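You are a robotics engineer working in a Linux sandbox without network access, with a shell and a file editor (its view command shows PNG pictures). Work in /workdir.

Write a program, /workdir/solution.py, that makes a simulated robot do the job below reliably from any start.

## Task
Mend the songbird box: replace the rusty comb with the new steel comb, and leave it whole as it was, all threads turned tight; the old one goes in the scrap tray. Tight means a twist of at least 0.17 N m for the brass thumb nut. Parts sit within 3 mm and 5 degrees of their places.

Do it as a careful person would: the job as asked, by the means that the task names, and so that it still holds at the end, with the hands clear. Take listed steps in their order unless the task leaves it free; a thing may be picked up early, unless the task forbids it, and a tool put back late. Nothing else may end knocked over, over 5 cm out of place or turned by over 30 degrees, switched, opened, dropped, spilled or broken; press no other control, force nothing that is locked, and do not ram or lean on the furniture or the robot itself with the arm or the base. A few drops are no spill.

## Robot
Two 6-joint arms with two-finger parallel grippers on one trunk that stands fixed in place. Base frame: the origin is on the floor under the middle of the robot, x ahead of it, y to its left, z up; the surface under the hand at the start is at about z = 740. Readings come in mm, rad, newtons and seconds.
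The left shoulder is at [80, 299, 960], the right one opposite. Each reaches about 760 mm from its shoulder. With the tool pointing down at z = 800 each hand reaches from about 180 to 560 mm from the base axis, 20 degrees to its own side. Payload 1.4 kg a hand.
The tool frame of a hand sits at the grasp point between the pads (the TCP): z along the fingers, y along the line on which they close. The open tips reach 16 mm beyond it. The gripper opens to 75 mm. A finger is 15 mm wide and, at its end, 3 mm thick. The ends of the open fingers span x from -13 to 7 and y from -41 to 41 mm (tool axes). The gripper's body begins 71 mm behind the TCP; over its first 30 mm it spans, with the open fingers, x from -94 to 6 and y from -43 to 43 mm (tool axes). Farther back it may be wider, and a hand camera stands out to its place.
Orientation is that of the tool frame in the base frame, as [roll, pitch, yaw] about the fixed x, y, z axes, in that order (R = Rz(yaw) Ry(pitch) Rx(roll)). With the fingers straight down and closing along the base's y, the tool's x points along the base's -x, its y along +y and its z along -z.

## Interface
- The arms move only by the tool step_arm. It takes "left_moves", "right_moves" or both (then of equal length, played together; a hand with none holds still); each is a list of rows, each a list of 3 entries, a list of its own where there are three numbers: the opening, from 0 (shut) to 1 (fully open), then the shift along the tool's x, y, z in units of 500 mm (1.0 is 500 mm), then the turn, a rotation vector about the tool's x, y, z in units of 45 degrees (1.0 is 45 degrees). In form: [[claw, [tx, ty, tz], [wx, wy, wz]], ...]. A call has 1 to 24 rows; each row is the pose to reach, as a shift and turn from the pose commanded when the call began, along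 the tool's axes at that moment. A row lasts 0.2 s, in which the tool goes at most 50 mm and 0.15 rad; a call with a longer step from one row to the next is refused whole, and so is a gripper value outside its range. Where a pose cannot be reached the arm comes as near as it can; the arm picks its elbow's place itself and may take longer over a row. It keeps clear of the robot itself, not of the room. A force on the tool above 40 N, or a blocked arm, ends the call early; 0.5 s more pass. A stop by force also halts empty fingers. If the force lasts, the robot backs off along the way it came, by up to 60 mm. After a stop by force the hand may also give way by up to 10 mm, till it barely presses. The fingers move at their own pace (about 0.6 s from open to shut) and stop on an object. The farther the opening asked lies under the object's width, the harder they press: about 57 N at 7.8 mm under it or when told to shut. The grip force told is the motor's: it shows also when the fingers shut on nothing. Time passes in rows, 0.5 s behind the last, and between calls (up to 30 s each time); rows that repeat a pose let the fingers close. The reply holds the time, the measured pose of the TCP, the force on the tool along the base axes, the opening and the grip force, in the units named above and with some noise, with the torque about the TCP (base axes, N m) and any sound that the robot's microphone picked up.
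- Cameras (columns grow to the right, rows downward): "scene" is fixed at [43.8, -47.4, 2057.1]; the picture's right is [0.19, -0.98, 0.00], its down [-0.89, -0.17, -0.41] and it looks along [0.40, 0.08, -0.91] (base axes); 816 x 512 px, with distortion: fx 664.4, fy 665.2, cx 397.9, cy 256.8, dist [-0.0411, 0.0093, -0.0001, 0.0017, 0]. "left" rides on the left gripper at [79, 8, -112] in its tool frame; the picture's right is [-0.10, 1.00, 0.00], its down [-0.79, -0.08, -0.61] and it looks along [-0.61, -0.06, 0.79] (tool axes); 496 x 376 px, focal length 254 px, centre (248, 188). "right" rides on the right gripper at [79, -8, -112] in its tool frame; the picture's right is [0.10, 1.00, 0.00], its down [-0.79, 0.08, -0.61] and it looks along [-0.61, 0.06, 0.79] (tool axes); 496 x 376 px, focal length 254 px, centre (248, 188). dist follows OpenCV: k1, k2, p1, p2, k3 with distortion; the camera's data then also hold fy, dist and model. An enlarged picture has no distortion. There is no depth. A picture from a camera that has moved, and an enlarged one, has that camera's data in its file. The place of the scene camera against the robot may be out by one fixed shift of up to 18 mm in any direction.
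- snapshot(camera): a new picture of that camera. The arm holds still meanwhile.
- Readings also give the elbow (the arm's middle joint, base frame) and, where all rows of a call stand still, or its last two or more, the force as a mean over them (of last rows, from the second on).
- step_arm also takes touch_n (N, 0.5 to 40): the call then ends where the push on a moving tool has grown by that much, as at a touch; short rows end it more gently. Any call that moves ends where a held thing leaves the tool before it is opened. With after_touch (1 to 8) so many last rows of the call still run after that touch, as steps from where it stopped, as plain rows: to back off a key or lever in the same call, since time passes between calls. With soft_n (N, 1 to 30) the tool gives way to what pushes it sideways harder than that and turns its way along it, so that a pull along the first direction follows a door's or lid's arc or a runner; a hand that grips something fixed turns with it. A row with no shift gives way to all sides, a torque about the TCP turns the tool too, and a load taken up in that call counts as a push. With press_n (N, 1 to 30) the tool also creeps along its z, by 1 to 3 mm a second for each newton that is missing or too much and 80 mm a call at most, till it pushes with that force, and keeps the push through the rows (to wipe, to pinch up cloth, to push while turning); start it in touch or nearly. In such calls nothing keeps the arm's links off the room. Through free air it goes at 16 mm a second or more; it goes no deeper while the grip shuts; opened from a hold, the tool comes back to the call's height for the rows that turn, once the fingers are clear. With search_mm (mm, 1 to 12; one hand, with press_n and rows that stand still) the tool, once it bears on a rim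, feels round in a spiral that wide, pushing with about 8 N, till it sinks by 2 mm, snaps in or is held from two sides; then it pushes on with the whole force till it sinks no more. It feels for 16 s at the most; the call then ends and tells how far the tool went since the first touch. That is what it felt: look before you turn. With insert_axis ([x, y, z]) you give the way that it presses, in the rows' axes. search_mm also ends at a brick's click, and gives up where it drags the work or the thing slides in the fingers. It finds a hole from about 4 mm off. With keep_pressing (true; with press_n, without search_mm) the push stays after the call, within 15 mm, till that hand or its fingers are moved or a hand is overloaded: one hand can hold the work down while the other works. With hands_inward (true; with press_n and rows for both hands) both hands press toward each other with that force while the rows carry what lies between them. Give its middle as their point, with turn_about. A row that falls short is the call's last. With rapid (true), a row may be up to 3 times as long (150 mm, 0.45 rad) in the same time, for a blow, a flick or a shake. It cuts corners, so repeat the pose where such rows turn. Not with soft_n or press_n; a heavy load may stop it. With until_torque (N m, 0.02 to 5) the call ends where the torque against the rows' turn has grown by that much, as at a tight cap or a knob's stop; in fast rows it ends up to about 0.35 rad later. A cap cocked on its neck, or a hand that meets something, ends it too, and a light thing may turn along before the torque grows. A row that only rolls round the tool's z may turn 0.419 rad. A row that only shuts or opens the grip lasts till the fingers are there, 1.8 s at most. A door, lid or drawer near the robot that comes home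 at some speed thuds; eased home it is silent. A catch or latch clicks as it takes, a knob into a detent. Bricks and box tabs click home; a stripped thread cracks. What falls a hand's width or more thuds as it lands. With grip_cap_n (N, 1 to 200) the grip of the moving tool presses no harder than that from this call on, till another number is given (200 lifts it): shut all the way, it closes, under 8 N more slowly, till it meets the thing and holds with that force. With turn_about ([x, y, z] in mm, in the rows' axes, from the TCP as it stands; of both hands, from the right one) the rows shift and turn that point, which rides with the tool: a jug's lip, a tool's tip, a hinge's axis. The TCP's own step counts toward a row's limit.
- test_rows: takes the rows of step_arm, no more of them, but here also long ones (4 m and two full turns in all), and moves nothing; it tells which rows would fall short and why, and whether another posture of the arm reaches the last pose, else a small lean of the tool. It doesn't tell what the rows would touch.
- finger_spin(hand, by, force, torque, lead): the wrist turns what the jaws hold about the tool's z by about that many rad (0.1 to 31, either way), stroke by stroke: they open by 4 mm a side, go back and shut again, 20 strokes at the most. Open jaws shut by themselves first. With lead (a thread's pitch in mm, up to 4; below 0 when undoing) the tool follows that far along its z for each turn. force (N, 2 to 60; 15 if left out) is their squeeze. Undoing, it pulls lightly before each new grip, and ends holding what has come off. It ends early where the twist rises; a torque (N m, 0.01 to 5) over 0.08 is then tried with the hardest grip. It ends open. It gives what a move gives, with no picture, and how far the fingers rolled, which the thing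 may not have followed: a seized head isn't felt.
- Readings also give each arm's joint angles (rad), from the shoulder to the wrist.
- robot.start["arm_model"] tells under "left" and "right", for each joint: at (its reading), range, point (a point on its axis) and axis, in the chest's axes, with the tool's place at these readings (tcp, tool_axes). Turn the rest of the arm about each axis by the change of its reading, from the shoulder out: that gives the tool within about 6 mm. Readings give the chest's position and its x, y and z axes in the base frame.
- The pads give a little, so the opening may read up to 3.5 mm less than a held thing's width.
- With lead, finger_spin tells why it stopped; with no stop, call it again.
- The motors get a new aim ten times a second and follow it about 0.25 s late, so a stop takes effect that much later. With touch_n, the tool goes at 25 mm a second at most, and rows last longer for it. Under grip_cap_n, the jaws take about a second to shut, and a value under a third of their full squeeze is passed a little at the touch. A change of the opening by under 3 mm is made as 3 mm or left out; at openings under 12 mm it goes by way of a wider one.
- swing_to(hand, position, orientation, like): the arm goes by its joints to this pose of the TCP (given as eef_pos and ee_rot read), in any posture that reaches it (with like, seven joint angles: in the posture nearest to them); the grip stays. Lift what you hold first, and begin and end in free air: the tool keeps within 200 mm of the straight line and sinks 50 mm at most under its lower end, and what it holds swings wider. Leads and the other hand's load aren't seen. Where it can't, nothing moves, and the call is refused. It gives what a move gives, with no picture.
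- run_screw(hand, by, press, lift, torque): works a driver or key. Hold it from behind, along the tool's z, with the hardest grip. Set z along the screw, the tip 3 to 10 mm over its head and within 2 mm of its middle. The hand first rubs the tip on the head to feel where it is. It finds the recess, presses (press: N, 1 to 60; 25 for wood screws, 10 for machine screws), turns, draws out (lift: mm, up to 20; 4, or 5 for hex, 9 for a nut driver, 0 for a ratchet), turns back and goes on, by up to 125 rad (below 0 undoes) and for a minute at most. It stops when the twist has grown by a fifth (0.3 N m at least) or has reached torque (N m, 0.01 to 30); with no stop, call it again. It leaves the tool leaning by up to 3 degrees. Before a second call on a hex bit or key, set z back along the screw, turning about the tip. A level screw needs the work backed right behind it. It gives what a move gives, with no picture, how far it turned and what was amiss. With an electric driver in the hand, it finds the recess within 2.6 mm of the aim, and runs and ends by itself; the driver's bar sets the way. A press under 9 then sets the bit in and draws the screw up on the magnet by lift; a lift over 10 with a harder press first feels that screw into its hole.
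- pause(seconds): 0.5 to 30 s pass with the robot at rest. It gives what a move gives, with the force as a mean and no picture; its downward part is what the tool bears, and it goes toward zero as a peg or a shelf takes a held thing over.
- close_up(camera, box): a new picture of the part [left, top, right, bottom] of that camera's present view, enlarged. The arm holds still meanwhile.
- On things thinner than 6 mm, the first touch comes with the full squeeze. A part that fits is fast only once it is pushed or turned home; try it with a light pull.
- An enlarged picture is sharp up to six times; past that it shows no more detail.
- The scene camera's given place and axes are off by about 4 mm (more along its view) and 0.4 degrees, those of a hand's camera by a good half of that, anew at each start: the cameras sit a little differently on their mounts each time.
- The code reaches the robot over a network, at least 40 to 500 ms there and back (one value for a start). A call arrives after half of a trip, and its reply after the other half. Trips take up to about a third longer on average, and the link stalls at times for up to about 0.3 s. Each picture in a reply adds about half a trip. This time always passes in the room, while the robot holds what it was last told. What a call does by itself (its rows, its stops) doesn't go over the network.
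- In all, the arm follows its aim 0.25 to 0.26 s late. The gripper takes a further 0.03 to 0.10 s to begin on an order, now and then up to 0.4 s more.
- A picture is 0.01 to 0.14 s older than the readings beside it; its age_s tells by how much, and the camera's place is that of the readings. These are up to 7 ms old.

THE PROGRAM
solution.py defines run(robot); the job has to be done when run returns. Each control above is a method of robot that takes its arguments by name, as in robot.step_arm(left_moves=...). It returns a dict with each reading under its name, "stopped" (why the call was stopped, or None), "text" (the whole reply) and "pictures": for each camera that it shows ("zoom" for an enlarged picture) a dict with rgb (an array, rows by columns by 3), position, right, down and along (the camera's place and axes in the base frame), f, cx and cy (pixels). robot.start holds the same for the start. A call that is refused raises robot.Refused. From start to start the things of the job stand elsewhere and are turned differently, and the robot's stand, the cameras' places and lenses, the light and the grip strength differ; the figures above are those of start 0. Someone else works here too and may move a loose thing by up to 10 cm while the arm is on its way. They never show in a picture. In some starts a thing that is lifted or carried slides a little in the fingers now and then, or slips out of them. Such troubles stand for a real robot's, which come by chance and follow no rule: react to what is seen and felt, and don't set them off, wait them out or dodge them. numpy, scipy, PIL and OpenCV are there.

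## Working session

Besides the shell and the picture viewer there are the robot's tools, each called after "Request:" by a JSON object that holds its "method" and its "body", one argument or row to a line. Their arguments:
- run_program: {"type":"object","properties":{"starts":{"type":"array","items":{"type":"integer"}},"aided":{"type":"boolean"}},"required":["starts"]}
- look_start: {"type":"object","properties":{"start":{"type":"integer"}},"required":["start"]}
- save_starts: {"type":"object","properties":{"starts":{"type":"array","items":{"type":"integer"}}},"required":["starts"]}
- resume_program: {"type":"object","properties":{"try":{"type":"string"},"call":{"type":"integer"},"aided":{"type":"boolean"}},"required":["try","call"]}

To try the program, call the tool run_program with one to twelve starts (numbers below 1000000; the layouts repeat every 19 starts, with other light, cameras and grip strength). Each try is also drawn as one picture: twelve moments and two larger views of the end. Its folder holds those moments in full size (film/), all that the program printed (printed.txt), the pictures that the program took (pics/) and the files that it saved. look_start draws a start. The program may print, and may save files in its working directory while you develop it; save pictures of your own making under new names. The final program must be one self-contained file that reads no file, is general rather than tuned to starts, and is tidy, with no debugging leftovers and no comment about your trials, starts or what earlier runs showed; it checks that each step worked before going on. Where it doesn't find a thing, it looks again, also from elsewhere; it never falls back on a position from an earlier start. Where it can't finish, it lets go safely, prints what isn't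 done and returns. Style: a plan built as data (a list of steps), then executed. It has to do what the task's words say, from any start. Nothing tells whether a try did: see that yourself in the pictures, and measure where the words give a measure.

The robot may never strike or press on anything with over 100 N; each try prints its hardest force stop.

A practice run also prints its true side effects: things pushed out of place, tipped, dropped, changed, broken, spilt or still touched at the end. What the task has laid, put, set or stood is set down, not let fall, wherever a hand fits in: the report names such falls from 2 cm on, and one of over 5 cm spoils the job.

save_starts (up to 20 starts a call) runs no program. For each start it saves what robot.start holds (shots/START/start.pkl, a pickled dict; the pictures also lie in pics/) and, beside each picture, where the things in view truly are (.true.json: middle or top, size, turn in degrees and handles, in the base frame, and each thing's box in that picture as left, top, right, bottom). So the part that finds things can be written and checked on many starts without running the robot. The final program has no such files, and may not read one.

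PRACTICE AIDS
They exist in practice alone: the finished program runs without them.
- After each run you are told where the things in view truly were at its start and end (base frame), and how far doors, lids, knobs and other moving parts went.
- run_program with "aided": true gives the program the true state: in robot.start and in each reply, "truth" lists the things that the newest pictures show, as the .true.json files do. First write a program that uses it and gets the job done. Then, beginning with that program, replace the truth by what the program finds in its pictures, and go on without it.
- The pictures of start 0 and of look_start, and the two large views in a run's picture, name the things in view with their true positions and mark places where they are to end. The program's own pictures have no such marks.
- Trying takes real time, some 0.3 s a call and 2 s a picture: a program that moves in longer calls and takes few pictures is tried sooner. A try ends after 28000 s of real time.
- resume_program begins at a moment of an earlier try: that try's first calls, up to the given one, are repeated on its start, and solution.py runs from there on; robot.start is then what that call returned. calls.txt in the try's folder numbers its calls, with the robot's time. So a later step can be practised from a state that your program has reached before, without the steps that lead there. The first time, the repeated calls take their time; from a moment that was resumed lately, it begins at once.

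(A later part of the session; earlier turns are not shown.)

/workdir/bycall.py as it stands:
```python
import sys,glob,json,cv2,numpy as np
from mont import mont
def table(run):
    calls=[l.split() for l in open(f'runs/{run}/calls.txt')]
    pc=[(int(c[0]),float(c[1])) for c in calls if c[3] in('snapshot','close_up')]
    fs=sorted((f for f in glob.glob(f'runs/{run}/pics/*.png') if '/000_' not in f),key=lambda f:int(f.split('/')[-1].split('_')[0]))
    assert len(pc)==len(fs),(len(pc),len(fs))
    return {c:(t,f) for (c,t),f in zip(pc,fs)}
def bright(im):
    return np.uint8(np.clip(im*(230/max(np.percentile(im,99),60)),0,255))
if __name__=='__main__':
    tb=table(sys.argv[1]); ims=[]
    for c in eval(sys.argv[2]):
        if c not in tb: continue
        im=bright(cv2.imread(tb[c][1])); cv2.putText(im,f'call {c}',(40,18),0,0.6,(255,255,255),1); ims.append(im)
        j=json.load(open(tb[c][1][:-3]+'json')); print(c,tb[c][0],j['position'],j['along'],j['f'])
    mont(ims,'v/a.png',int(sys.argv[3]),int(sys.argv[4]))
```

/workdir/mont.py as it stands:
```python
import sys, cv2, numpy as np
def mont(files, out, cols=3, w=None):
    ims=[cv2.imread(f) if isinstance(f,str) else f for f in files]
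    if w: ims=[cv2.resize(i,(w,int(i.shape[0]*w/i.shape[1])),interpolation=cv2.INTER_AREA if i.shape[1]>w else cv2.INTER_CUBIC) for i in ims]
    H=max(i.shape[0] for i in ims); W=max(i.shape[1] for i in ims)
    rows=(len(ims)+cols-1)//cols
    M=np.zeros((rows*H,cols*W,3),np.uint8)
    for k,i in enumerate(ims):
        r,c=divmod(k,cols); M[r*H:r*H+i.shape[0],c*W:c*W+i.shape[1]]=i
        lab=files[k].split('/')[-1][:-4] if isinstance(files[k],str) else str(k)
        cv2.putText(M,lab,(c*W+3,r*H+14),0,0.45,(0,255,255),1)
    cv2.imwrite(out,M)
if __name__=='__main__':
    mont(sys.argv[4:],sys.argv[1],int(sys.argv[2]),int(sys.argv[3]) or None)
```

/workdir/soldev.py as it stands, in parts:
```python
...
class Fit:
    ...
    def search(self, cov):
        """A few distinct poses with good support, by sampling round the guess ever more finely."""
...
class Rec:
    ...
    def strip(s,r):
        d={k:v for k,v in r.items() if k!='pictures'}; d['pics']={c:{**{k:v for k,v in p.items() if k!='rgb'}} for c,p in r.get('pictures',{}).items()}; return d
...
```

View /workdir/runs/052_start214/film.png

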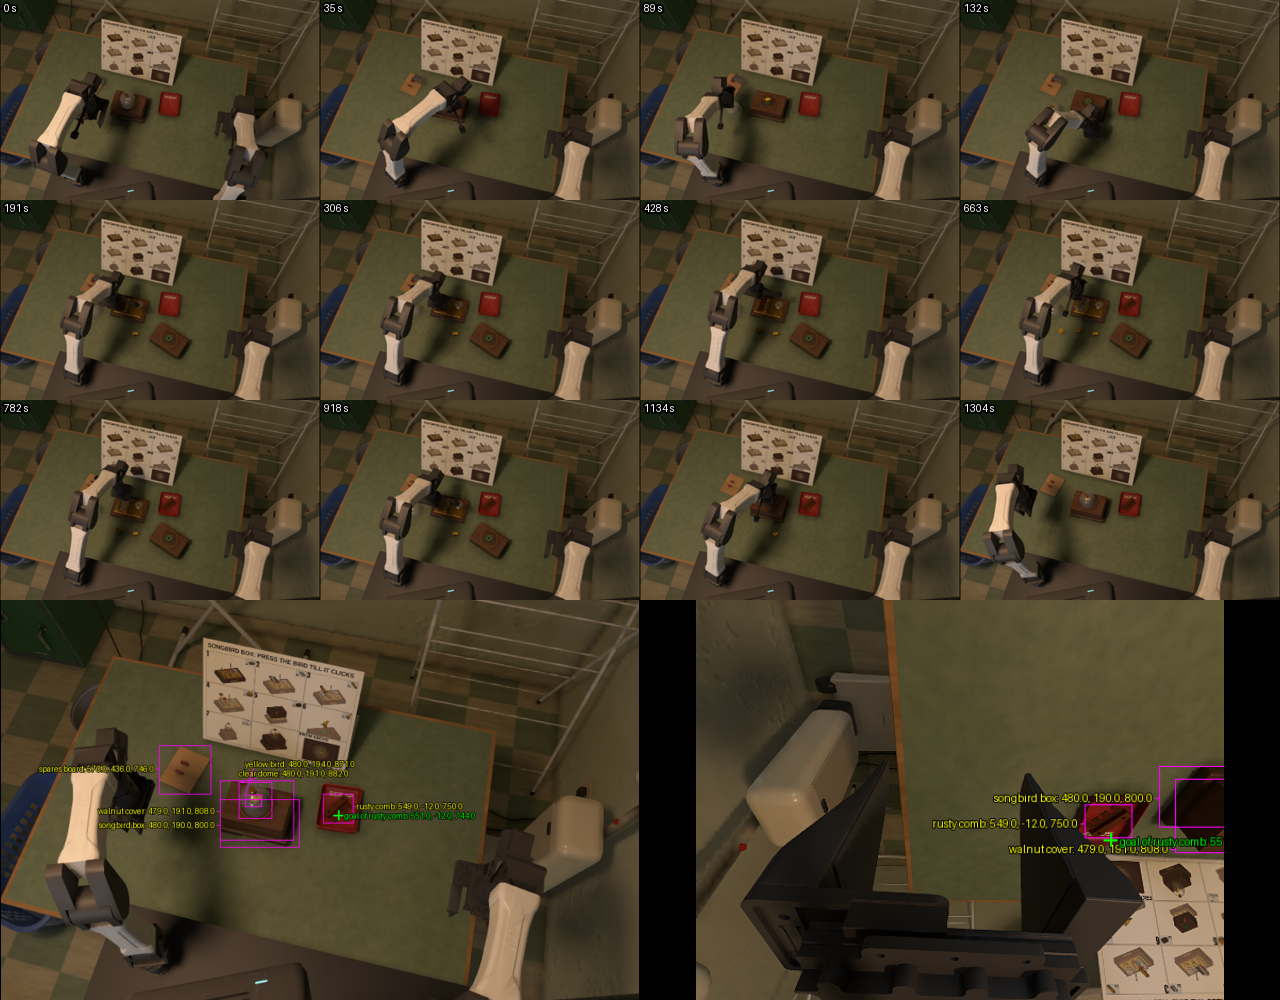

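```bash
cd /workdir && cat src/z_dev.py; head -30 runs/050_start196/dbg.txt | cut -c1-200; cat src/y_plan.py
```

```text
import pickle, os, sys, time, traceback
np.set_printoptions(precision=2,suppress=True,linewidth=170)
SIX=np.array([1,1,1,DEG,DEG,DEG])
def realtime():
    open('.t','w').write('x'); return os.stat('.t').st_mtime
class Rec:
    "dev only: logs every call"
    def __init__(s,robot,n=0):
        s.r=robot; s.start=robot.start; s.Refused=robot.Refused; s.n=n
        s.L=[('start',{},s.strip(s.start),None)]; s.n=n; s.f=open('dbg.txt','w'); s.np=0; s.t0=realtime(); s.fits=[]; s.truth={}
        s.note(s.start)
    def note(s,r):
        if r.get('truth'): s.last_truth=r['truth']
        for t in r.get('truth') or []: s.truth[t['name']]=t
    def strip(s,r):
        d={k:v for k,v in r.items() if k!='pictures'}; d['pics']={c:{**{k:v for k,v in p.items() if k!='rgb'}} for c,p in r.get('pictures',{}).items()}; return d
    def __getattr__(s,name):
        def call(**kw):
            s.n+=1
            r=getattr(s.r,name)(**kw); s.note(r)
            s.L.append((name if name not in('snapshot','close_up') else 'snap',kw,s.strip(r),None))
            if 'left_eef_pos' in r:
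                extra=[l for l in r['text'].split('\n') if not l.startswith(('left_','right_','chest','t:','left joints','right joints'))]
                o={k:v for k,v in kw.items() if not k.endswith('_moves') and k not in('rapid','grip_cap_n')}
                s.log(f"#{s.n} {len(kw.get('left_moves',kw.get('right_moves',[])))}r {o or ''} t={r['t']:.0f} p={r['left_eef_pos']} F={np.round(r.get('left_mean force',r['left_contact_force']),1).tolist()} Tz={r['left_ft_torque'][2]} w={r['left_gripper_width']} {' | '.join(extra)}")
            else: s.np+=1
            return r
        return call
    def log(s,*a): print(*a,file=s.f,flush=True)
    def save(s):
        pickle.dump(s.L,open('log.pkl','wb')); pickle.dump(freeze(s.fits),open('fits.pkl','wb'))
def freeze(o,memo=None):
    memo={} if memo is None else memo
    if isinstance(o,Rec): return ('@robot',)
    if isinstance(o,Pinch): return {'@pinch':list(o)}
    if id(o) in memo: return memo[id(o)][0]
    if isinstance(o,dict):
        d={}; memo[id(o)]=(d,o); d.update({k:freeze(v,memo) for k,v in o.items() if k not in('reply','cache','tone','tensor')}); return d
    if isinstance(o,(list,tuple)): return type(o)(freeze(v,memo) for v in o)
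    if globals().get(type(o).__name__) is type(o) and hasattr(o,'__dict__'):
        d={'@':type(o).__name__}; memo[id(o)]=(d,o); d['v']=freeze(o.__dict__,memo); return d
    return o
def thaw(o,robot=None,memo=None):
    memo={} if memo is None else memo
    if isinstance(o,tuple) and len(o)==1 and isinstance(o[0],str) and o[0]=='@robot': return robot
    if id(o) in memo: return memo[id(o)]
    if isinstance(o,dict) and '@pinch' in o: return Pinch(*o['@pinch'])
    if isinstance(o,dict) and '@' in o:
        x=object.__new__(globals()[o['@']]); memo[id(o)]=x; x.__dict__.update(thaw(o['v'],robot,memo)); return x
    if isinstance(o,dict):
        d={}; memo[id(o)]=d; d.update({k:thaw(v,robot,memo) for k,v in o.items()}); return d
    if isinstance(o,(list,tuple)): return type(o)(thaw(v,robot,memo) for v in o)
    return o
REC=[None]
def log(*a): REC[0].log(*a)
_view=Arm.view
def _v(self,*a,**k):
    v=_view(self,*a,**k); v.index=REC[0].np-1; return v
def _wrapfit(cls,name):
    f=getattr(cls,name)
    def g(self,*a,**k):
        r=f(self,*a,**k); F=r
        if isinstance(F,Fit):
            what=a[0] if a and isinstance(a[0],str) else self.held
            log(f"  {name} {what} fit{len(REC[0].fits)} pic{[getattr(v,'index',-1) for v in F.views]} share={F.share:.2f} n={F.count} d={as_nudge(inv(F.guess)@F.T)/SIX}")
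            REC[0].fits.append(dict(what=what,views=[(getattr(v,'index',-1),v.mount) for v in F.views],width=self.arm.width,shape=F.shape,others=F.others,guess=F.guess,prior=F.prior,T=F.T,hand=self.arm.T))
        else: log(f"  {name} {[x for x in a if isinstance(x,(str,int,float))]} -> {r}")
        return r
    setattr(cls,name,g)
def txt(T): return f'({T[0,3]:.0f},{T[1,3]:.0f},{T[2,3]:.0f},{heading(T):.0f}|{lean(T):.0f})'
def dev_run(robot,steps,resume=None,until=None):
    Arm.view=_v
    for n in ('sight','inspect','learn_camera','lower'): _wrapfit(Job,n)
    for n in ('plan_shove','righting_grasp'):
        def g(self,*a,f=getattr(Job,n),n=n):
            t=time.process_time(); r=f(self,*a); log(f"  {n} ->",r and ([txt(h) for h in r] if n=='plan_shove' else (txt(self.where(a[0])@r[0]),r[1].width,r[2])),f"{time.process_time()-t:.1f}s"); return r
        setattr(Job,n,g)
    for n in ('parking','tray_spot'):
        def g(self,*a,f=getattr(Job,n),n=n):
            t=time.process_time(); r=f(self,*a); log(f"  {n} -> {txt(r)} hand {facing(r@inv(self.hold if n=='parking' else a[1])):.0f} {time.process_time()-t:.1f}s"); return r
        setattr(Job,n,g)
    first=0
    if resume:
        ck=pickle.load(open(f'/workdir/runs/{resume[0]}/ck_{resume[1]}.pkl','rb'))
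        rec=REC[0]=Rec(robot,ck['n']); job=thaw(ck['job'],rec); first=int(str(resume[1]).split('r')[0]); job.outlines={}; job.lost={n:p if p is None or np.ndim(p)==2 else pose(p) for n,p in job.lost.items()}; job.__dict__.setdefault('amiss',set()); job.__dict__.setdefault('balked',False); job.__dict__.setdefault('pinch',PARTS[job.held or 'bar'].pinches[0])
    else:
        rec=REC[0]=Rec(robot); job=Job(rec)
    now=[first]; rcv=Job.recover
    def ck(tag,text):
        job.outlines={}; pickle.dump(dict(n=rec.n,job=freeze(job)),open(f'ck_{tag}.pkl','wb'))
        log(f"== step {tag} at call {rec.n} real {realtime()-rec.t0:.0f}s cpu {time.process_time():.0f}s: {text}")
    def recover(self,afresh=False): ck(f'{now[0]}r{rec.n}','recover'); rcv(self,afresh)
    Job.recover=recover
    try:
        if resume and 'r' in str(resume[1]):
            try: job.recover()
            except Trouble as e: log('!! TROUBLE',e)
        for i,step in list(enumerate(steps))[first:until]:
            now[0]=i; ck(i,step[0])
            if not attempt(job,*step):
                job.stand_down(); print('NOT DONE',step[0]); break
        else: ck(i+1,'end'); print('done')
    except Exception:
        log(traceback.format_exc()); print(traceback.format_exc()[-600:])
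    finally: rec.save()
== step 0 at call 0 real 0s cpu 0s: get the arms and the hand's camera ready
#1 7r  t=2 p=[298.9, 259.2, 1019.2] F=[-0.3, 0.5, 0.3] Tz=0.01 w=75.1 
#2 13r  t=5 p=[299.5, 420.2, 901.4] F=[-0.3, -0.5, 0.4] Tz=0.02 w=75.1 
#3 3r  t=6 p=[300.2, 419.8, 901.0] F=[0.7, 0.0, 0.4] Tz=0.01 w=44.9 
  learn_camera None fit0 pic[0, 1] share=0.81 n=472 d=[-0.34 -0.08  1.02 -0.07 -0.02 -0.03]
#6 8r  t=9 p=[299.1, 400.6, 997.3] F=[-1.3, -0.4, -0.7] Tz=-0.01 w=44.9 
== step 1 at call 6 real 8s cpu 1s: find the box
#7 10r  t=12 p=[338.8, 276.7, 1002.9] F=[0.1, 0.7, 0.0] Tz=0.0 w=0.0 
    guess True (553,128,740,-7|0) -> (546,137,755,-0|2) 0.65 167 667
    guess True (553,128,740,21|0) -> (546,138,755,0|3) 0.66 173 669
    guess True (553,128,740,-62|0) -> (551,133,751,-67|1) 0.35 27 655
    guess True (564,117,740,-35|0) -> (551,131,750,-23|1) 0.39 41 596
#10 14r  t=18 p=[438.7, 137.8, 986.3] F=[-2.2, 1.2, -1.4] Tz=0.0 w=0.0 
    guess True (545,129,740,0|0) -> (543,128,748,-0|3) 0.76 173 539
    guess True (545,129,740,-28|0) -> (543,128,748,-0|3) 0.74 169 538
    guess True (545,129,740,28|0) -> (543,129,748,0|3) 0.73 172 541
    guess True (545,140,740,76|0) -> (541,127,748,64|2) 0.30 12 593
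    second look box merit 0.76 off 11
  sight box fit1 pic[4] share=0.80 n=539 d=[-1.73 -0.62  8.21 -1.26 -2.42 -0.07]
#12 14r  t=22 p=[498.0, 211.4, 987.5] F=[-4.4, 0.6, -2.0] Tz=0.01 w=0.0 
  sight box fit2 pic[5] share=0.78 n=458 d=[ 2.4   2.37 -0.27 -0.2  -1.01  0.18]
#14 23r  t=28 p=[395.8, 169.7, 950.4] F=[4.3, -1.4, 1.1] Tz=0.06 w=0.0 
  sight box fit3 pic[6] share=0.69 n=427 d=[-0.09 -1.3   2.03 -0.43 -0.06 -0.12]
#16 20r  t=32 p=[444.6, 82.4, 978.7] F=[-3.6, 2.9, -1.8] Tz=0.01 w=0.0 
  sight box fit4 pic[7] share=0.72 n=467 d=[ 0.07  0.31  0.84 -0.06 -0.19  0.03]
== step 2 at call 17 real 33s cpu 4s: find the steel comb
#18 18r  t=37 p=[438.1, 417.0, 938.9] F=[3.9, 1.2, 0.9] Tz=-0.02 w=0.0 
    guess False (579,336,746,-124|0) -> (583,337,744,-127|1) 0.71 124 407
    guess True (581,338,740,-124|0) -> (586,336,741,-128|0) 0.71 146 402
    guess False (581,338,746,-124|0) -> (583,337,744,-127|1) 0.71 125 407


# ---------------------------------------------------------------- the job

class Job(Fitting):
    """The steps of the job. Each can be begun again from wherever a trouble left it."""

    def get_ready(self):
        Arm(self.robot, "right").go(tool((280, -330, 1000)))
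        self.arm.go(tool((300, 400, 1000)), tool((300, 420, 900), 50))
        self.learn_camera()
        self.arm.go(tool((300, 400, 1000)))

    def locate(self, name, side):
        if name not in self.lying:
            self.find(name, side)
        if name == "box":
            self.survey_box()

    def fetch(self, name):
        if name in self.lying:
            self.pick_up(name)
        elif name in self.seated:
            (self.unscrew if name.endswith("nut") else self.take_off)(name)

    def put_aside(self, name):
        self.fetch(name)
        self.set_down(self.parking())

    def old_comb(self):
        """The name that the rusty comb goes by: where it has fallen on its back, it is taken as it lies."""
        for name, other in (("rusty comb", "upturned comb"), ("upturned comb", "rusty comb")):
            if name in self.lying and lean(self.where(name)) > 110:
                turn = inv(UPTURN) if name == "rusty comb" else UPTURN
                self.calibration.place(other, self.where(name) @ turn, spread((3, 3, 1), (1, 1, 3)))
                self.lying ^= {name, other}
        return "upturned comb" if "upturned comb" in (*self.lying, self.held) else "rusty comb"

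    def scrap(self):
        name = self.old_comb()
        if self.in_tray(name):
            return
        self.fetch(name)
        self.view_from(self.places["tray"][:3, 3], 270, turn=25, pitch=28)
        self.look_at("tray")
        self.travel(raised(self.tray_spot(PARTS[name], self.hold), 45) @ inv(self.hold))
        self.look_at("tray")
        self.set_down(self.tray_spot(PARTS[name], self.hold))
        if not self.in_tray(name):
            raise Trouble(f"the {name} is not in the tray")

    def fetch_to_fit(self, name):
        """Takes a part, and takes it anew from the table if the first grip doesn't suit the box."""
        part = PARTS[name]
        self.fetch(name)
        for _ in range(3):
            if not self.held_handily():
                self.set_down(self.parking(part.grasp(part.yaw, part.pitch)))
                self.pick_up(name)

    def put_on(self, name):
        self.fetch_to_fit(name)
        seat = self.seat_for_held()
        if name == "bird":
            self.thread_on(seat, 6)
            self.snap_home(seat)
        else:
            self.thread_on(seat, 2.8)
            height = self.lower(self.places["box"] @ seat)
            if name in ("cover", "dome"):
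                self.arm.settle(self.hand_over(seat, height), within=0.7)
        self.let_go()
        self.seated[name] = seat
        self.check_seat(name)

    def screw_on(self, name):
        if name in self.amiss:
            self.put_aside(name)
            self.amiss.remove(name)
            self.lose(name, self.where(name))
            self.find(name)
        if name in self.seated:
            self.reach_round(name, self.swing(name)[1])
        else:
            self.fetch_to_fit(name)
            self.start_nut()
        self.run_down(name)

    def withdraw(self):
        self.travel(tool((300, 400, 1000)))

    def get_clear(self):
        """Brings the hand straight up out of whatever it was at, with what it holds or else open."""
        arm = self.arm
        if not self.held:
            arm.glide([arm.reading], pace=6)
            arm.set_opening(min(FULL_OPENING, max(arm.width, 17) + 11))
        rise = 15 + (PARTS[self.held].free if self.held else 45)
        if arm.T[2, 3] < TABLE + 260:
            arm.go(self.off_stand(raised(arm.T, rise)), pace=8)

    def recover(self, afresh):
        """Gets clear and finds what is lost; to begin afresh, it also puts down what it holds."""
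        self.get_clear()
        for name in sorted(self.lost, key=list(THINGS).index):
            if name not in PARTS or not self.seen_on_box(name):
                self.find(name)
        if afresh and self.held:
            self.set_down(self.parking())

    def stand_down(self):
        """Puts down what the hand holds and takes the hand away."""
        for _ in range(3):
                self.get_clear()
                if self.held:
                    self.set_down(self.parking())
                return self.withdraw()


PLAN = [
    ("get the arms and the hand's camera ready", Job.get_ready),
    *[(f"find the {name}", Job.locate, name, side) for name, side in (("box", 0), ("steel comb", 1), ("tray", -1))],
    *[(f"take the {name} off", Job.put_aside, name) for name in ("dome", "bird", "cover")],
    *[(f"unscrew the {name}", Job.put_aside, name) for name in ("near nut", "far nut")],
    ("take the bar off", Job.put_aside, "bar"),
    ("put the rusty comb in the scrap tray", Job.scrap),
    *[(f"put the {name} on", Job.put_on, name) for name in ("steel comb", "bar")],
    *[(f"turn the {name} on tight", Job.screw_on, name) for name in ("far nut", "near nut")],
    *[(f"put the {name} on", Job.put_on, name) for name in ("cover", "bird", "dome")],
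    ("take the hand clear", Job.withdraw),
]
ATTEMPTS = 8


def attempt(job, text, action, *arguments):
    """Does one step, again after a trouble; tells whether it was done."""
    for count in range(ATTEMPTS):
        try:
            if count:
                job.recover(afresh=count > 1)
            action(job, *arguments)
            return True
        except Exception as trouble:
            print(f"{text}: {trouble}")
            log("!! TROUBLE", text, trouble, "" if isinstance(trouble, Trouble) else traceback.format_exc()) #dev
    return False


def run(robot):
    job = Job(robot)
    for index, step in enumerate(PLAN):
        if not attempt(job, *step):
            job.stand_down()
            print("Not done:", "; ".join(text for text, *_ in PLAN[index:]))
            return
    print("The box is mended and whole, and the rusty comb lies in the scrap tray.")
```

```bash
cd /workdir && python - <<'E'
import glob,re,numpy as np
from collections import defaultdict
rows=[]
for f in sorted(glob.glob('runs/04[5-9]_start*/dbg.txt')+glob.glob('runs/050_start*/dbg.txt')+glob.glob('runs/038_start*/dbg.txt')):
    step=''
    for l in open(f):
        if l.startswith('=='): step=l.split(': ')[-1].strip()
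        m=re.search(r'F=\[(.*?)\]',l)
        if m:
            F=np.linalg.norm(eval(m[1])); rows.append((F,f.split('/')[1],step,l.strip()[:210]))
rows.sort(reverse=True)
for r in rows[:22]: print(f'{r[0]:.0f}',*r[1:])
d=defaultdict(float)
for r in rows: d[r[2]]=max(d[r[2]],r[0])
print({k:round(v) for k,v in d.items()})
E
grep -h -o "stopped in row [0-9]*[^|]\{0,70\}" runs/0[345]*_start*/dbg.txt | sed 's/[0-9.]\+/N/g' | sort | uniq -c | sort -rn | head
```

```text
17 047_start188 recover #354 4r  t=618 p=[267.2, 213.3, 758.2] F=[-3.0, 3.5, 16.2] Tz=-0.02 w=17.2
16 047_start187 put the bird on #624 4r  t=1170 p=[477.9, 196.4, 868.5] F=[-1.2, 2.7, 15.3] Tz=-0.07 w=17.7 heard: snap
15 045_start166 put the bird on #960 4r  t=1308 p=[527.6, 198.4, 867.6] F=[2.2, 2.0, 15.2] Tz=-0.12 w=17.9 heard: snap
15 048_start188 recover #351 4r  t=618 p=[264.6, 213.6, 760.3] F=[-2.7, 4.0, 14.7] Tz=-0.08 w=17.2
15 045_start169 put the bird on #710 4r  t=1362 p=[531.5, 197.2, 865.1] F=[-0.5, 2.0, 15.3] Tz=-0.17 w=17.7 heard: snap
15 047_start188 put the rusty comb in the scrap tray #317 3r  t=552 p=[586.5, 7.6, 761.7] F=[-12.7, 7.4, 3.1] Tz=0.07 w=17.2
15 045_start166 put the bird on #959 4r  t=1306 p=[528.1, 198.0, 868.2] F=[1.6, 2.0, 14.8] Tz=-0.01 w=17.9
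15 047_start184 put the bird on #590 4r  t=1196 p=[531.9, 140.8, 869.7] F=[0.3, 2.0, 14.7] Tz=-0.05 w=17.7 heard: snap
15 049_start192 recover #365 4r  t=675 p=[306.7, 249.1, 759.9] F=[-3.6, 1.7, 14.1] Tz=0.0 w=17.0
15 050_start203 put the bird on #603 5r  t=1013 p=[530.9, 142.0, 869.6] F=[1.0, 2.2, 14.4] Tz=-0.01 w=17.6 heard: snap
15 050_start203 unscrew the far nut #251 5r  t=433 p=[553.3, 191.4, 827.6] F=[-12.4, 3.6, -6.7] Tz=-0.04 w=23.2
14 038_start152 unscrew the far nut #346 21r  t=672 p=[551.8, 241.5, 821.1] F=[-14.1, 2.0, 0.2] Tz=-0.09 w=22.9
14 050_start202 take the bird off #63 4r  t=99 p=[480.6, 243.2, 870.1] F=[-8.6, -0.8, -11.2] Tz=0.07 w=18.0
14 047_start183 put the steel comb on #471 24r  t=786 p=[590.5, 474.9, 871.1] F=[-13.4, -3.5, -2.5] Tz=0.0 w=31.1
14 050_start200 turn the far nut on tight #466 21r {'until_torque': 0.2} t=761 p=[556.5, 200.6, 825.8] F=[-13.6, 3.3, 0.2] Tz=0.1 w=23.3
14 050_start202 put the bird on #655 4r  t=1136 p=[481.0, 243.5, 868.0] F=[-3.5, 1.1, 13.5] Tz=0.06 w=18.0 heard: snap
14 045_start166 take the bird off #98 4r  t=139 p=[529.9, 199.6, 871.5] F=[-2.0, -1.1, -13.8] Tz=0.05 w=17.9
14 049_start193 unscrew the far nut #251 17r  t=443 p=[549.7, 200.0, 829.2] F=[-13.4, 3.8, 1.1] Tz=-0.06 w=23.5
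14 047_start184 unscrew the far nut #201 21r  t=405 p=[554.9, 190.1, 823.0] F=[-13.6, 3.2, -0.1] Tz=-0.09 w=23.8
14 049_start193 put the rusty comb in the scrap tray #336 3r  t=579 p=[581.2, -31.3, 767.0] F=[-11.4, 8.0, 0.7] Tz=0.06 w=17.0
14 038_start153 put the bird on #672 5r  t=1171 p=[528.8, 141.8, 871.8] F=[-2.9, 2.5, 13.4] Tz=-0.03 w=17.9 heard: snap
14 038_start163 put the bird on #623 4r  t=1264 p=[532.2, 194.1, 871.3] F=[3.1, 2.0, 13.4] Tz=-0.06 w=18.0 heard: snap
{'recover': 17, 'put the bird on': 16, 'put the rusty comb in the scrap tray': 15, 'unscrew the far nut': 15, 'take the bird off': 14, 'put the steel comb on': 14, 'turn the far nut on tight': 14, 'put the cover on': 14, 'find the steel comb': 12, 'unscrew the near nut': 12, 'put the bar on': 12, 'put the dome on': 12, 'take the bar off': 11, 'take the dome off': 11, 'find the tray': 11, 'turn the near nut on tight': 11, 'take the cover off': 10, 'find the box': 9, "get the arms and the hand's camera ready": 6, 'take the hand clear': 5}
    114 stopped in row N (left hand): the torque grew by the amount asked; the commanded pose 
     27 stopped in row N (left hand): the held thing left the tool; the commanded pose is now 
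      7 stopped in row N (left hand): the force on the tool passed its limit at N N (the read
      2 stopped in row N (left hand): the force on the tool changed by as much as was asked; t
```

```bash
cd /workdir && for f in $(grep -l "passed its limit" runs/0[2345]*_start*/dbg.txt); do echo "--- $f"; awk '/^==/{s=$0} /passed its limit/{print s; print p; print $0} {p=$0}' $f | cut -c1-420; done | head -70
```

```text
--- runs/025_start119/dbg.txt
== step 9 at call 252 real 805s cpu 31s: take the bar off
#265 3r  t=479 p=[475.4, 245.7, 811.6] F=[1.6, -0.6, 0.1] Tz=0.02 w=17.0 
#266 5r  t=480 p=[474.7, 245.2, 813.5] F=[-0.1, -1.0, -0.1] Tz=0.0 w=15.1 stops so far: 1, the hardest at 40 N | stopped in row 2 (left hand): the force on the tool passed its limit at 40 N (the readings are from after the stop); the commanded pose is now the measured one
--- runs/028_start9/dbg.txt
== step 5r69 at call 69 real 158s cpu 15s: recover
#99 2r  t=167 p=[348.5, 238.1, 771.3] F=[-15.9, 2.8, 29.1] Tz=-0.67 w=31.5 
#100 2r  t=168 p=[349.3, 239.7, 777.5] F=[-0.6, -1.5, 2.6] Tz=0.05 w=31.0 stops so far: 1, the hardest at 42 N | stopped in row 2 (left hand): the force on the tool passed its limit at 42 N (the readings are from after the stop); the commanded pose is now the measured one
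== step 5r102 at call 102 real 264s cpu 47s: recover
#119 2r  t=206 p=[346.9, 239.4, 769.7] F=[-19.2, 1.1, 30.0] Tz=-0.75 w=31.3 stops so far: 1, the hardest at 42 N
#120 2r  t=207 p=[345.6, 241.8, 776.1] F=[0.5, -1.5, 1.8] Tz=0.05 w=31.0 stops so far: 2, the hardest at 44 N | stopped in row 2 (left hand): the force on the tool passed its limit at 44 N (the readings are from after the stop); the commanded pose is now the measured one
== step 5r122 at call 122 real 333s cpu 62s: recover
#137 2r  t=243 p=[357.7, 242.3, 778.4] F=[-12.3, 3.0, 26.7] Tz=-0.43 w=30.3 stops so far: 2, the hardest at 44 N
#138 2r  t=244 p=[356.1, 244.1, 782.8] F=[-1.0, -0.8, 2.1] Tz=0.04 w=31.0 stops so far: 3, the hardest at 44 N | stopped in row 2 (left hand): the force on the tool passed its limit at 43 N (the readings are from after the stop); the commanded pose is now the measured one
== step 5r142 at call 142 real 406s cpu 76s: recover
#157 2r  t=282 p=[357.2, 243.2, 778.4] F=[-14.0, 2.6, 27.7] Tz=-0.47 w=30.1 stops so far: 3, the hardest at 44 N
#158 2r  t=284 p=[353.6, 245.2, 783.2] F=[0.2, -0.2, 2.0] Tz=-0.01 w=31.0 stops so far: 4, the hardest at 45 N | stopped in row 2 (left hand): the force on the tool passed its limit at 45 N (the readings are from after the stop); the commanded pose is now the measured one
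== step 5r162 at call 162 real 477s cpu 90s: recover
#177 2r  t=323 p=[358.9, 243.7, 777.9] F=[-13.8, 2.1, 27.1] Tz=-0.37 w=30.3 stops so far: 4, the hardest at 45 N
#178 2r  t=324 p=[357.7, 244.5, 783.3] F=[-0.1, -0.5, 2.5] Tz=0.03 w=31.0 stops so far: 5, the hardest at 45 N | stopped in row 2 (left hand): the force on the tool passed its limit at 43 N (the readings are from after the stop); the commanded pose is now the measured one
--- runs/033_start12/dbg.txt
== step 9r488 at call 488 real 3427s cpu 348s: recover
#522 3r  t=973 p=[296.2, 227.8, 768.5] F=[-6.5, 2.7, 18.6] Tz=-0.1 w=17.3 
#523 6r  t=975 p=[290.1, 229.4, 767.9] F=[-0.7, 0.3, 4.3] Tz=0.0 w=17.3 stops so far: 1, the hardest at 45 N | stopped in row 5 (left hand): the force on the tool passed its limit at 45 N (the readings are from after the stop); the commanded pose is now the measured one
== step 9r524 at call 524 real 3526s cpu 352s: recover
#528 3r  t=984 p=[299.7, 224.9, 767.5] F=[-9.2, 5.0, 28.2] Tz=-0.13 w=17.3 stops so far: 1, the hardest at 45 N
#529 6r  t=985 p=[294.6, 226.4, 769.1] F=[-0.4, 0.6, 5.7] Tz=-0.03 w=17.3 stops so far: 2, the hardest at 45 N | stopped in row 3 (left hand): the force on the tool passed its limit at 45 N (the readings are from after the stop); the commanded pose is now the measured one
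== step 9r530 at call 530 real 3549s cpu 353s: recover
#534 2r  t=994 p=[300.2, 223.8, 770.0] F=[-7.6, 3.4, 25.2] Tz=-0.07 w=17.1 stops so far: 2, the hardest at 45 N
#535 6r  t=995 p=[295.8, 225.6, 770.2] F=[0.1, -0.1, 1.2] Tz=0.0 w=17.1 stops so far: 3, the hardest at 46 N | stopped in row 4 (left hand): the force on the tool passed its limit at 46 N (the readings are from after the stop); the commanded pose is now the measured one
== step 9r536 at call 536 real 3571s cpu 354s: recover
#540 3r  t=1004 p=[298.3, 226.2, 770.0] F=[-5.8, 2.0, 23.6] Tz=-0.05 w=17.1 stops so far: 3, the hardest at 46 N
#541 6r  t=1006 p=[291.6, 228.3, 770.3] F=[-0.5, 1.7, 4.4] Tz=0.01 w=17.1 stops so far: 4, the hardest at 46 N | stopped in row 5 (left hand): the force on the tool passed its limit at 44 N (the readings are from after the stop); the commanded pose is now the measured one
== step 9r542 at call 542 real 3592s cpu 355s: recover
#546 3r  t=1014 p=[300.2, 225.8, 769.7] F=[-6.3, 3.7, 23.8] Tz=-0.1 w=17.1 stops so far: 4, the hardest at 46 N
#547 6r  t=1016 p=[296.3, 227.3, 770.1] F=[-0.4, 0.6, 1.8] Tz=0.01 w=17.1 stops so far: 5, the hardest at 46 N | stopped in row 5 (left hand): the force on the tool passed its limit at 46 N (the readings are from after the stop); the commanded pose is now the measured one
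== step 9r548 at call 548 real 3610s cpu 356s: recover
#552 3r  t=1024 p=[298.3, 226.4, 769.7] F=[-6.3, 2.6, 23.4] Tz=-0.05 w=17.1 stops so far: 5, the hardest at 46 N
#553 6r  t=1026 p=[291.4, 228.8, 770.2] F=[-0.1, 0.1, 5.1] Tz=-0.03 w=17.1 stops so far: 6, the hardest at 46 N | stopped in row 5 (left hand): the force on the tool passed its limit at 46 N (the readings are from after the stop); the commanded pose is now the measured one
== step 9r548 at call 548 real 3610s cpu 356s: recover
#558 3r  t=1035 p=[300.2, 224.3, 770.2] F=[-6.6, 3.4, 23.4] Tz=-0.15 w=17.1 stops so far: 6, the hardest at 46 N
#559 6r  t=1036 p=[296.2, 226.2, 770.5] F=[0.4, 0.5, 1.2] Tz=-0.01 w=17.1 stops so far: 7, the hardest at 46 N | stopped in row 4 (left hand): the force on the tool passed its limit at 44 N (the readings are from after the stop); the commanded pose is now the measured one
```

```bash
cd /workdir && python bycall.py 052_start214 "[435,437,439,448,449,451,453,455,457,461,464,465]" 4 470
```

```text
435 863.9 [249.4, 253.0, 895.9] [0.7302, -0.2974, -0.6151] 1133.9
437 866.3 [249.8, 253.3, 867.2] [0.7305, -0.2973, -0.6148] 1084.2
439 868.6 [249.3, 253.4, 849.8] [0.7303, -0.2973, -0.6151] 1015.0
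448 884.0 [198.9, 287.1, 1076.9] [0.6923, -0.2913, -0.6603] 253.8
449 885.5 [198.9, 287.1, 1077.0] [0.6924, -0.2913, -0.6601] 1363.0
451 890.4 [226.4, 206.7, 920.1] [0.8061, 0.0185, -0.5915] 781.8
453 895.0 [252.2, 245.5, 895.6] [0.7306, -0.2909, -0.6178] 1187.4
455 897.2 [252.9, 247.3, 866.3] [0.732, -0.2913, -0.6159] 1094.5
457 899.6 [254.5, 247.1, 849.1] [0.7303, -0.2907, -0.6182] 1015.0
461 905.1 [253.2, 248.3, 870.5] [0.7246, -0.2878, -0.6262] 983.3
464 914.1 [438.9, 139.8, 939.0] [0.0896, 0.7565, -0.6479] 253.8
465 914.6 [438.9, 139.8, 938.9] [0.0895, 0.7565, -0.6479] 953.5
```

View /workdir/v/a.png

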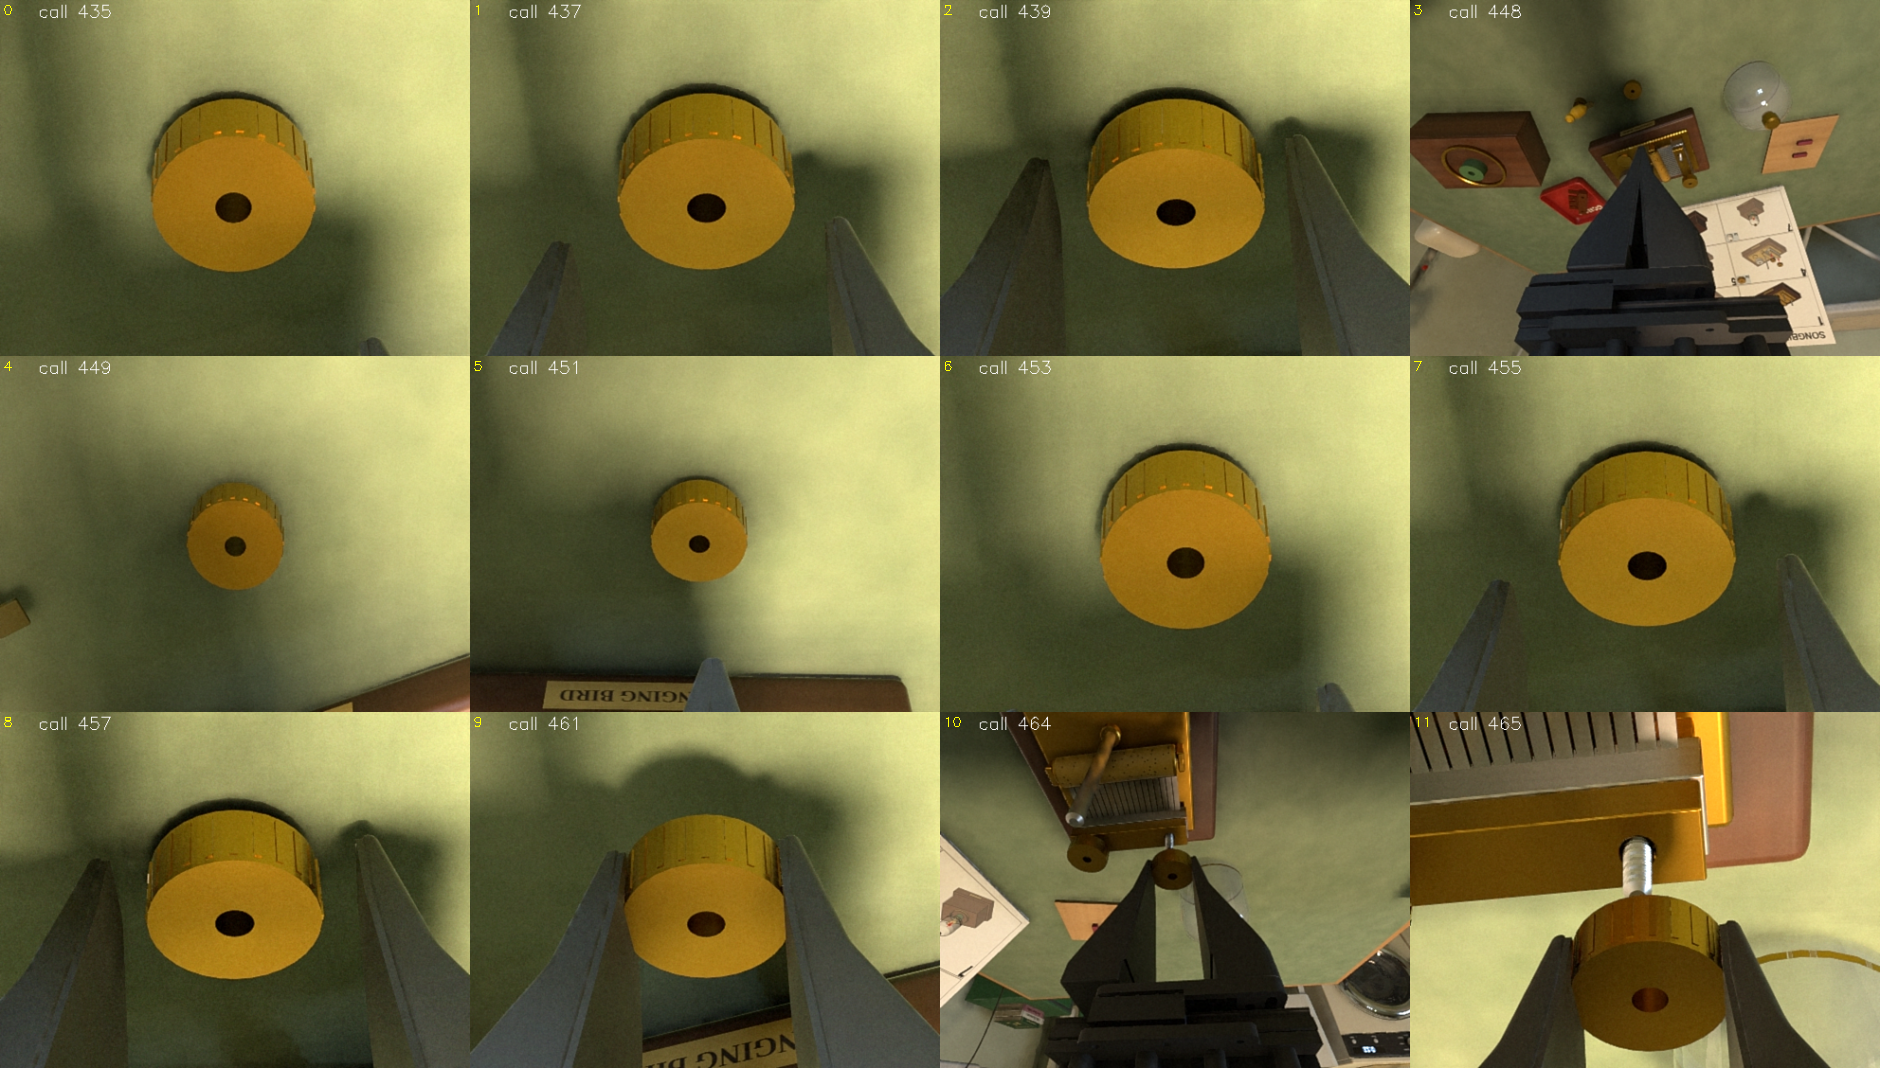

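```bash
cd /workdir && cat > solution.py <<'E'
def run(robot):
    print("\n".join(l for l in robot.start["text"].split("\n") if not l.startswith(("right", "chest"))))
E
```

```text
(no output)
```

Request:
{"method": "resume_program", "body": {
  "try": "052_start214",
  "call": 441
}}

```text
start 214: the program ran to its end; ended at 872 s after 0 calls; force stops 0; side effects: wm nut0 is still touched; picture: runs/053_start214/film.png
truly, at the start (base frame, mm): songbird box middle [480.0, 190.0, 800.0], turned -90.0 degrees; steel comb middle [610.0, 407.0, 752.0], turned -10.0 degrees; walnut cover middle [480.0, 190.0, 808.0], turned -90.0 degrees; clear dome middle [480.0, 190.0, 882.0], turned -90.0 degrees; yellow bird middle [480.0, 194.0, 871.0], turned -90.0 degrees; scrap tray top [551.0, -12.0, 744.0], turned -86.0 degrees; scrap tray middle [551.0, -12.0, 751.0], turned -86.0 degrees; spares board middle [572.0, 435.0, 746.0], turned -102.0 degrees
truly, at the end (base frame, mm): songbird box middle [480.0, 190.0, 800.0], turned -90.0 degrees; steel comb middle [479.0, 234.0, 787.0], turned -90.0 degrees; walnut cover middle [349.0, -50.0, 782.0], turned -111.0 degrees; clear dome middle [418.0, 367.0, 788.0], turned -80.0 degrees; brass thumb nut middle [507.0, 246.0, 810.0], turned -29.0 degrees; yellow bird middle [348.0, 130.0, 760.0], turned -90.0 degrees; rusty comb middle [549.0, -12.0, 750.0], turned -123.0 degrees; scrap tray top [551.0, -12.0, 744.0], turned -86.0 degrees; scrap tray middle [551.0, -12.0, 751.0], turned -86.0 degrees; spares board middle [570.0, 436.0, 746.0], turned -101.0 degrees; songbird leaflet middle [767.0, 204.0, 873.0], turned -92.0 degrees
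t: 871.8
left_eef_pos: [345.9, 215.5, 760.3]
left_ee_rot: [-3.136, 0.246, 2.838]
left_contact_force: [-0.8, 0.8, 0.9]
left_mean force: [-1.06, 0.17, 0.52]
left_ft_torque: [0.04, -0.05, 0.0]
left_gripper_width: 23.5
left_finger_force: 54.9
left_joint angles: [0.284, 0.414, 0.0, 2.299, 0.183, 1.562, -0.017]
left_elbow: [181.0, 265.0, 1202.1]
left joints allow a turn about the tool's z of: [2.094, -2.094]
```

```bash
cd /workdir && cp old/final_ctx12c.py solution.py && md5sum solution.py runs/052_start219/solution.py
```

```text
c7fca13f8e1f1c66f8022bd7c02d5ff9  solution.py
c7fca13f8e1f1c66f8022bd7c02d5ff9  runs/052_start219/solution.py
```

```bash
cd /workdir && cat > solution.py <<'E'
def run(robot):
    print("\n".join(l for l in robot.start["text"].split("\n") if not l.startswith(("right", "chest"))))
E
```

```text
(no output)
```

Request:
{"method": "resume_program", "body": {
  "try": "052_start214",
  "call": 442
}}

```text
start 214: the program ran to its end; ended at 874 s after 0 calls; force stops 0; side effects: wm nut0 is still touched; picture: runs/054_start214/film.png
truly, at the start (base frame, mm): songbird box middle [480.0, 190.0, 800.0], turned -90.0 degrees; steel comb middle [610.0, 407.0, 752.0], turned -10.0 degrees; walnut cover middle [480.0, 190.0, 808.0], turned -90.0 degrees; clear dome middle [480.0, 190.0, 882.0], turned -90.0 degrees; yellow bird middle [480.0, 194.0, 871.0], turned -90.0 degrees; scrap tray top [551.0, -12.0, 744.0], turned -86.0 degrees; scrap tray middle [551.0, -12.0, 751.0], turned -86.0 degrees; spares board middle [572.0, 435.0, 746.0], turned -102.0 degrees
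truly, at the end (base frame, mm): songbird box middle [480.0, 190.0, 800.0], turned -90.0 degrees; steel comb middle [479.0, 234.0, 787.0], turned -90.0 degrees; walnut cover middle [349.0, -50.0, 782.0], turned -111.0 degrees; clear dome middle [418.0, 367.0, 788.0], turned -80.0 degrees; brass thumb nut middle [348.0, 217.0, 757.0], turned -116.0 degrees; brass thumb nut middle [507.0, 246.0, 810.0], turned -29.0 degrees; yellow bird middle [348.0, 130.0, 760.0], turned -90.0 degrees; rusty comb middle [549.0, -12.0, 750.0], turned -123.0 degrees; scrap tray top [551.0, -12.0, 744.0], turned -86.0 degrees; scrap tray middle [551.0, -12.0, 751.0], turned -86.0 degrees; spares board middle [570.0, 436.0, 746.0], turned -101.0 degrees; songbird leaflet middle [767.0, 204.0, 873.0], turned -92.0 degrees
t: 873.8
left_eef_pos: [345.6, 215.3, 770.6]
left_ee_rot: [-3.135, 0.237, 2.845]
left_contact_force: [0.5, 0.6, -0.9]
left_mean force: [0.87, -0.25, -2.15]
left_ft_torque: [0.04, -0.04, -0.02]
left_gripper_width: 23.5
left_finger_force: 54.9
left_joint angles: [0.286, 0.384, 0.0, 2.283, 0.237, 1.562, -0.01]
left_elbow: [174.0, 267.0, 1205.1]
left joints allow a turn about the tool's z of: [2.094, -2.094]
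```

```bash
cd /workdir && cp old/final_ctx12c.py solution.py && md5sum solution.py runs/052_start219/solution.py
```

```text
c7fca13f8e1f1c66f8022bd7c02d5ff9  solution.py
c7fca13f8e1f1c66f8022bd7c02d5ff9  runs/052_start219/solution.py
```

```bash
cd /workdir && cat > solution.py <<'E'
def run(robot):
    print("\n".join(l for l in robot.start["text"].split("\n") if not l.startswith(("right", "chest"))))
E
```

```text
(no output)
```

Request:
{"method": "resume_program", "body": {
  "try": "052_start214",
  "call": 443
}}

```text
start 214: the program ran to its end; ended at 875 s after 0 calls; force stops 0; side effects: wm nut0 is still touched; picture: runs/055_start214/film.png
truly, at the start (base frame, mm): songbird box middle [480.0, 190.0, 800.0], turned -90.0 degrees; steel comb middle [610.0, 407.0, 752.0], turned -10.0 degrees; walnut cover middle [480.0, 190.0, 808.0], turned -90.0 degrees; clear dome middle [480.0, 190.0, 882.0], turned -90.0 degrees; yellow bird middle [480.0, 194.0, 871.0], turned -90.0 degrees; scrap tray top [551.0, -12.0, 744.0], turned -86.0 degrees; scrap tray middle [551.0, -12.0, 751.0], turned -86.0 degrees; spares board middle [572.0, 435.0, 746.0], turned -102.0 degrees
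truly, at the end (base frame, mm): songbird box middle [480.0, 190.0, 800.0], turned -90.0 degrees; steel comb middle [479.0, 234.0, 787.0], turned -90.0 degrees; walnut cover middle [349.0, -50.0, 782.0], turned -111.0 degrees; clear dome middle [418.0, 367.0, 788.0], turned -80.0 degrees; brass thumb nut middle [348.0, 217.0, 757.0], turned -116.0 degrees; brass thumb nut middle [507.0, 246.0, 810.0], turned -29.0 degrees; yellow bird middle [348.0, 130.0, 760.0], turned -90.0 degrees; rusty comb middle [549.0, -12.0, 750.0], turned -123.0 degrees; scrap tray top [551.0, -12.0, 744.0], turned -86.0 degrees; scrap tray middle [551.0, -12.0, 751.0], turned -86.0 degrees; spares board middle [570.0, 436.0, 746.0], turned -101.0 degrees; songbird leaflet middle [767.0, 204.0, 873.0], turned -92.0 degrees
t: 875.2
left_eef_pos: [345.6, 215.3, 770.6]
left_ee_rot: [-3.135, 0.237, 2.845]
left_contact_force: [0.5, 0.6, -0.9]
left_mean force: [0.27, -0.1, -1.26]
left_ft_torque: [0.04, -0.04, -0.02]
left_gripper_width: 23.5
left_finger_force: 54.9
left_joint angles: [0.284, 0.384, 0.0, 2.283, 0.237, 1.562, -0.01]
left_elbow: [174.0, 267.0, 1205.1]
left joints allow a turn about the tool's z of: [2.094, -2.094]
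```

Request:
{"method": "resume_program", "body": {
  "try": "052_start214",
  "call": 523
}}

```text
start 214: the program ran to its end; ended at 1103 s after 0 calls; force stops 0; side effects: none; picture: runs/056_start214/film.png
truly, at the start (base frame, mm): songbird box middle [480.0, 190.0, 800.0], turned -90.0 degrees; steel comb middle [610.0, 407.0, 752.0], turned -10.0 degrees; walnut cover middle [480.0, 190.0, 808.0], turned -90.0 degrees; clear dome middle [480.0, 190.0, 882.0], turned -90.0 degrees; yellow bird middle [480.0, 194.0, 871.0], turned -90.0 degrees; scrap tray top [551.0, -12.0, 744.0], turned -86.0 degrees; scrap tray middle [551.0, -12.0, 751.0], turned -86.0 degrees; spares board middle [572.0, 435.0, 746.0], turned -102.0 degrees
truly, at the end (base frame, mm): songbird box middle [480.0, 190.0, 800.0], turned -90.0 degrees; steel comb middle [479.0, 234.0, 787.0], turned -90.0 degrees; clamp bar middle [480.0, 245.0, 798.0], turned -90.0 degrees; walnut cover middle [349.0, -50.0, 782.0], turned -111.0 degrees; clear dome middle [416.0, 370.0, 788.0], turned -78.0 degrees; brass thumb nut middle [471.0, 353.0, 747.0], turned -125.0 degrees; brass thumb nut middle [508.0, 246.0, 810.0], turned -29.0 degrees; yellow bird middle [348.0, 130.0, 760.0], turned -90.0 degrees; rusty comb middle [549.0, -12.0, 750.0], turned -123.0 degrees; scrap tray top [551.0, -12.0, 744.0], turned -86.0 degrees; spares board middle [570.0, 436.0, 746.0], turned -101.0 degrees; scrap tray middle [551.0, -12.0, 751.0], turned -86.0 degrees; songbird leaflet middle [767.0, 204.0, 873.0], turned -92.0 degrees
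2.33 times; it has an f, cx and cy of its own
```

```bash
cd /workdir && cp old/final_ctx12c.py solution.py && md5sum solution.py runs/052_start219/solution.py; sed -n 505,524p runs/052_start214/calls.txt
```

```text
c7fca13f8e1f1c66f8022bd7c02d5ff9  solution.py
c7fca13f8e1f1c66f8022bd7c02d5ff9  runs/052_start219/solution.py
505 1015.5 s step_arm
506 1021.0 s step_arm
507 1024.3 s step_arm
508 1025.9 s step_arm
509 1031.4 s step_arm
510 1034.7 s step_arm
511 1035.1 s snapshot
512 1035.5 s close_up
513 1038.5 s step_arm
514 1044.0 s step_arm
515 1047.6 s step_arm
516 1049.3 s step_arm
517 1053.0 s step_arm
518 1054.6 s step_arm
519 1056.3 s step_arm
520 1057.9 s step_arm
521 1059.8 s step_arm
522 1060.1 s snapshot
523 1060.5 s close_up
524 1063.7 s step_arm
```

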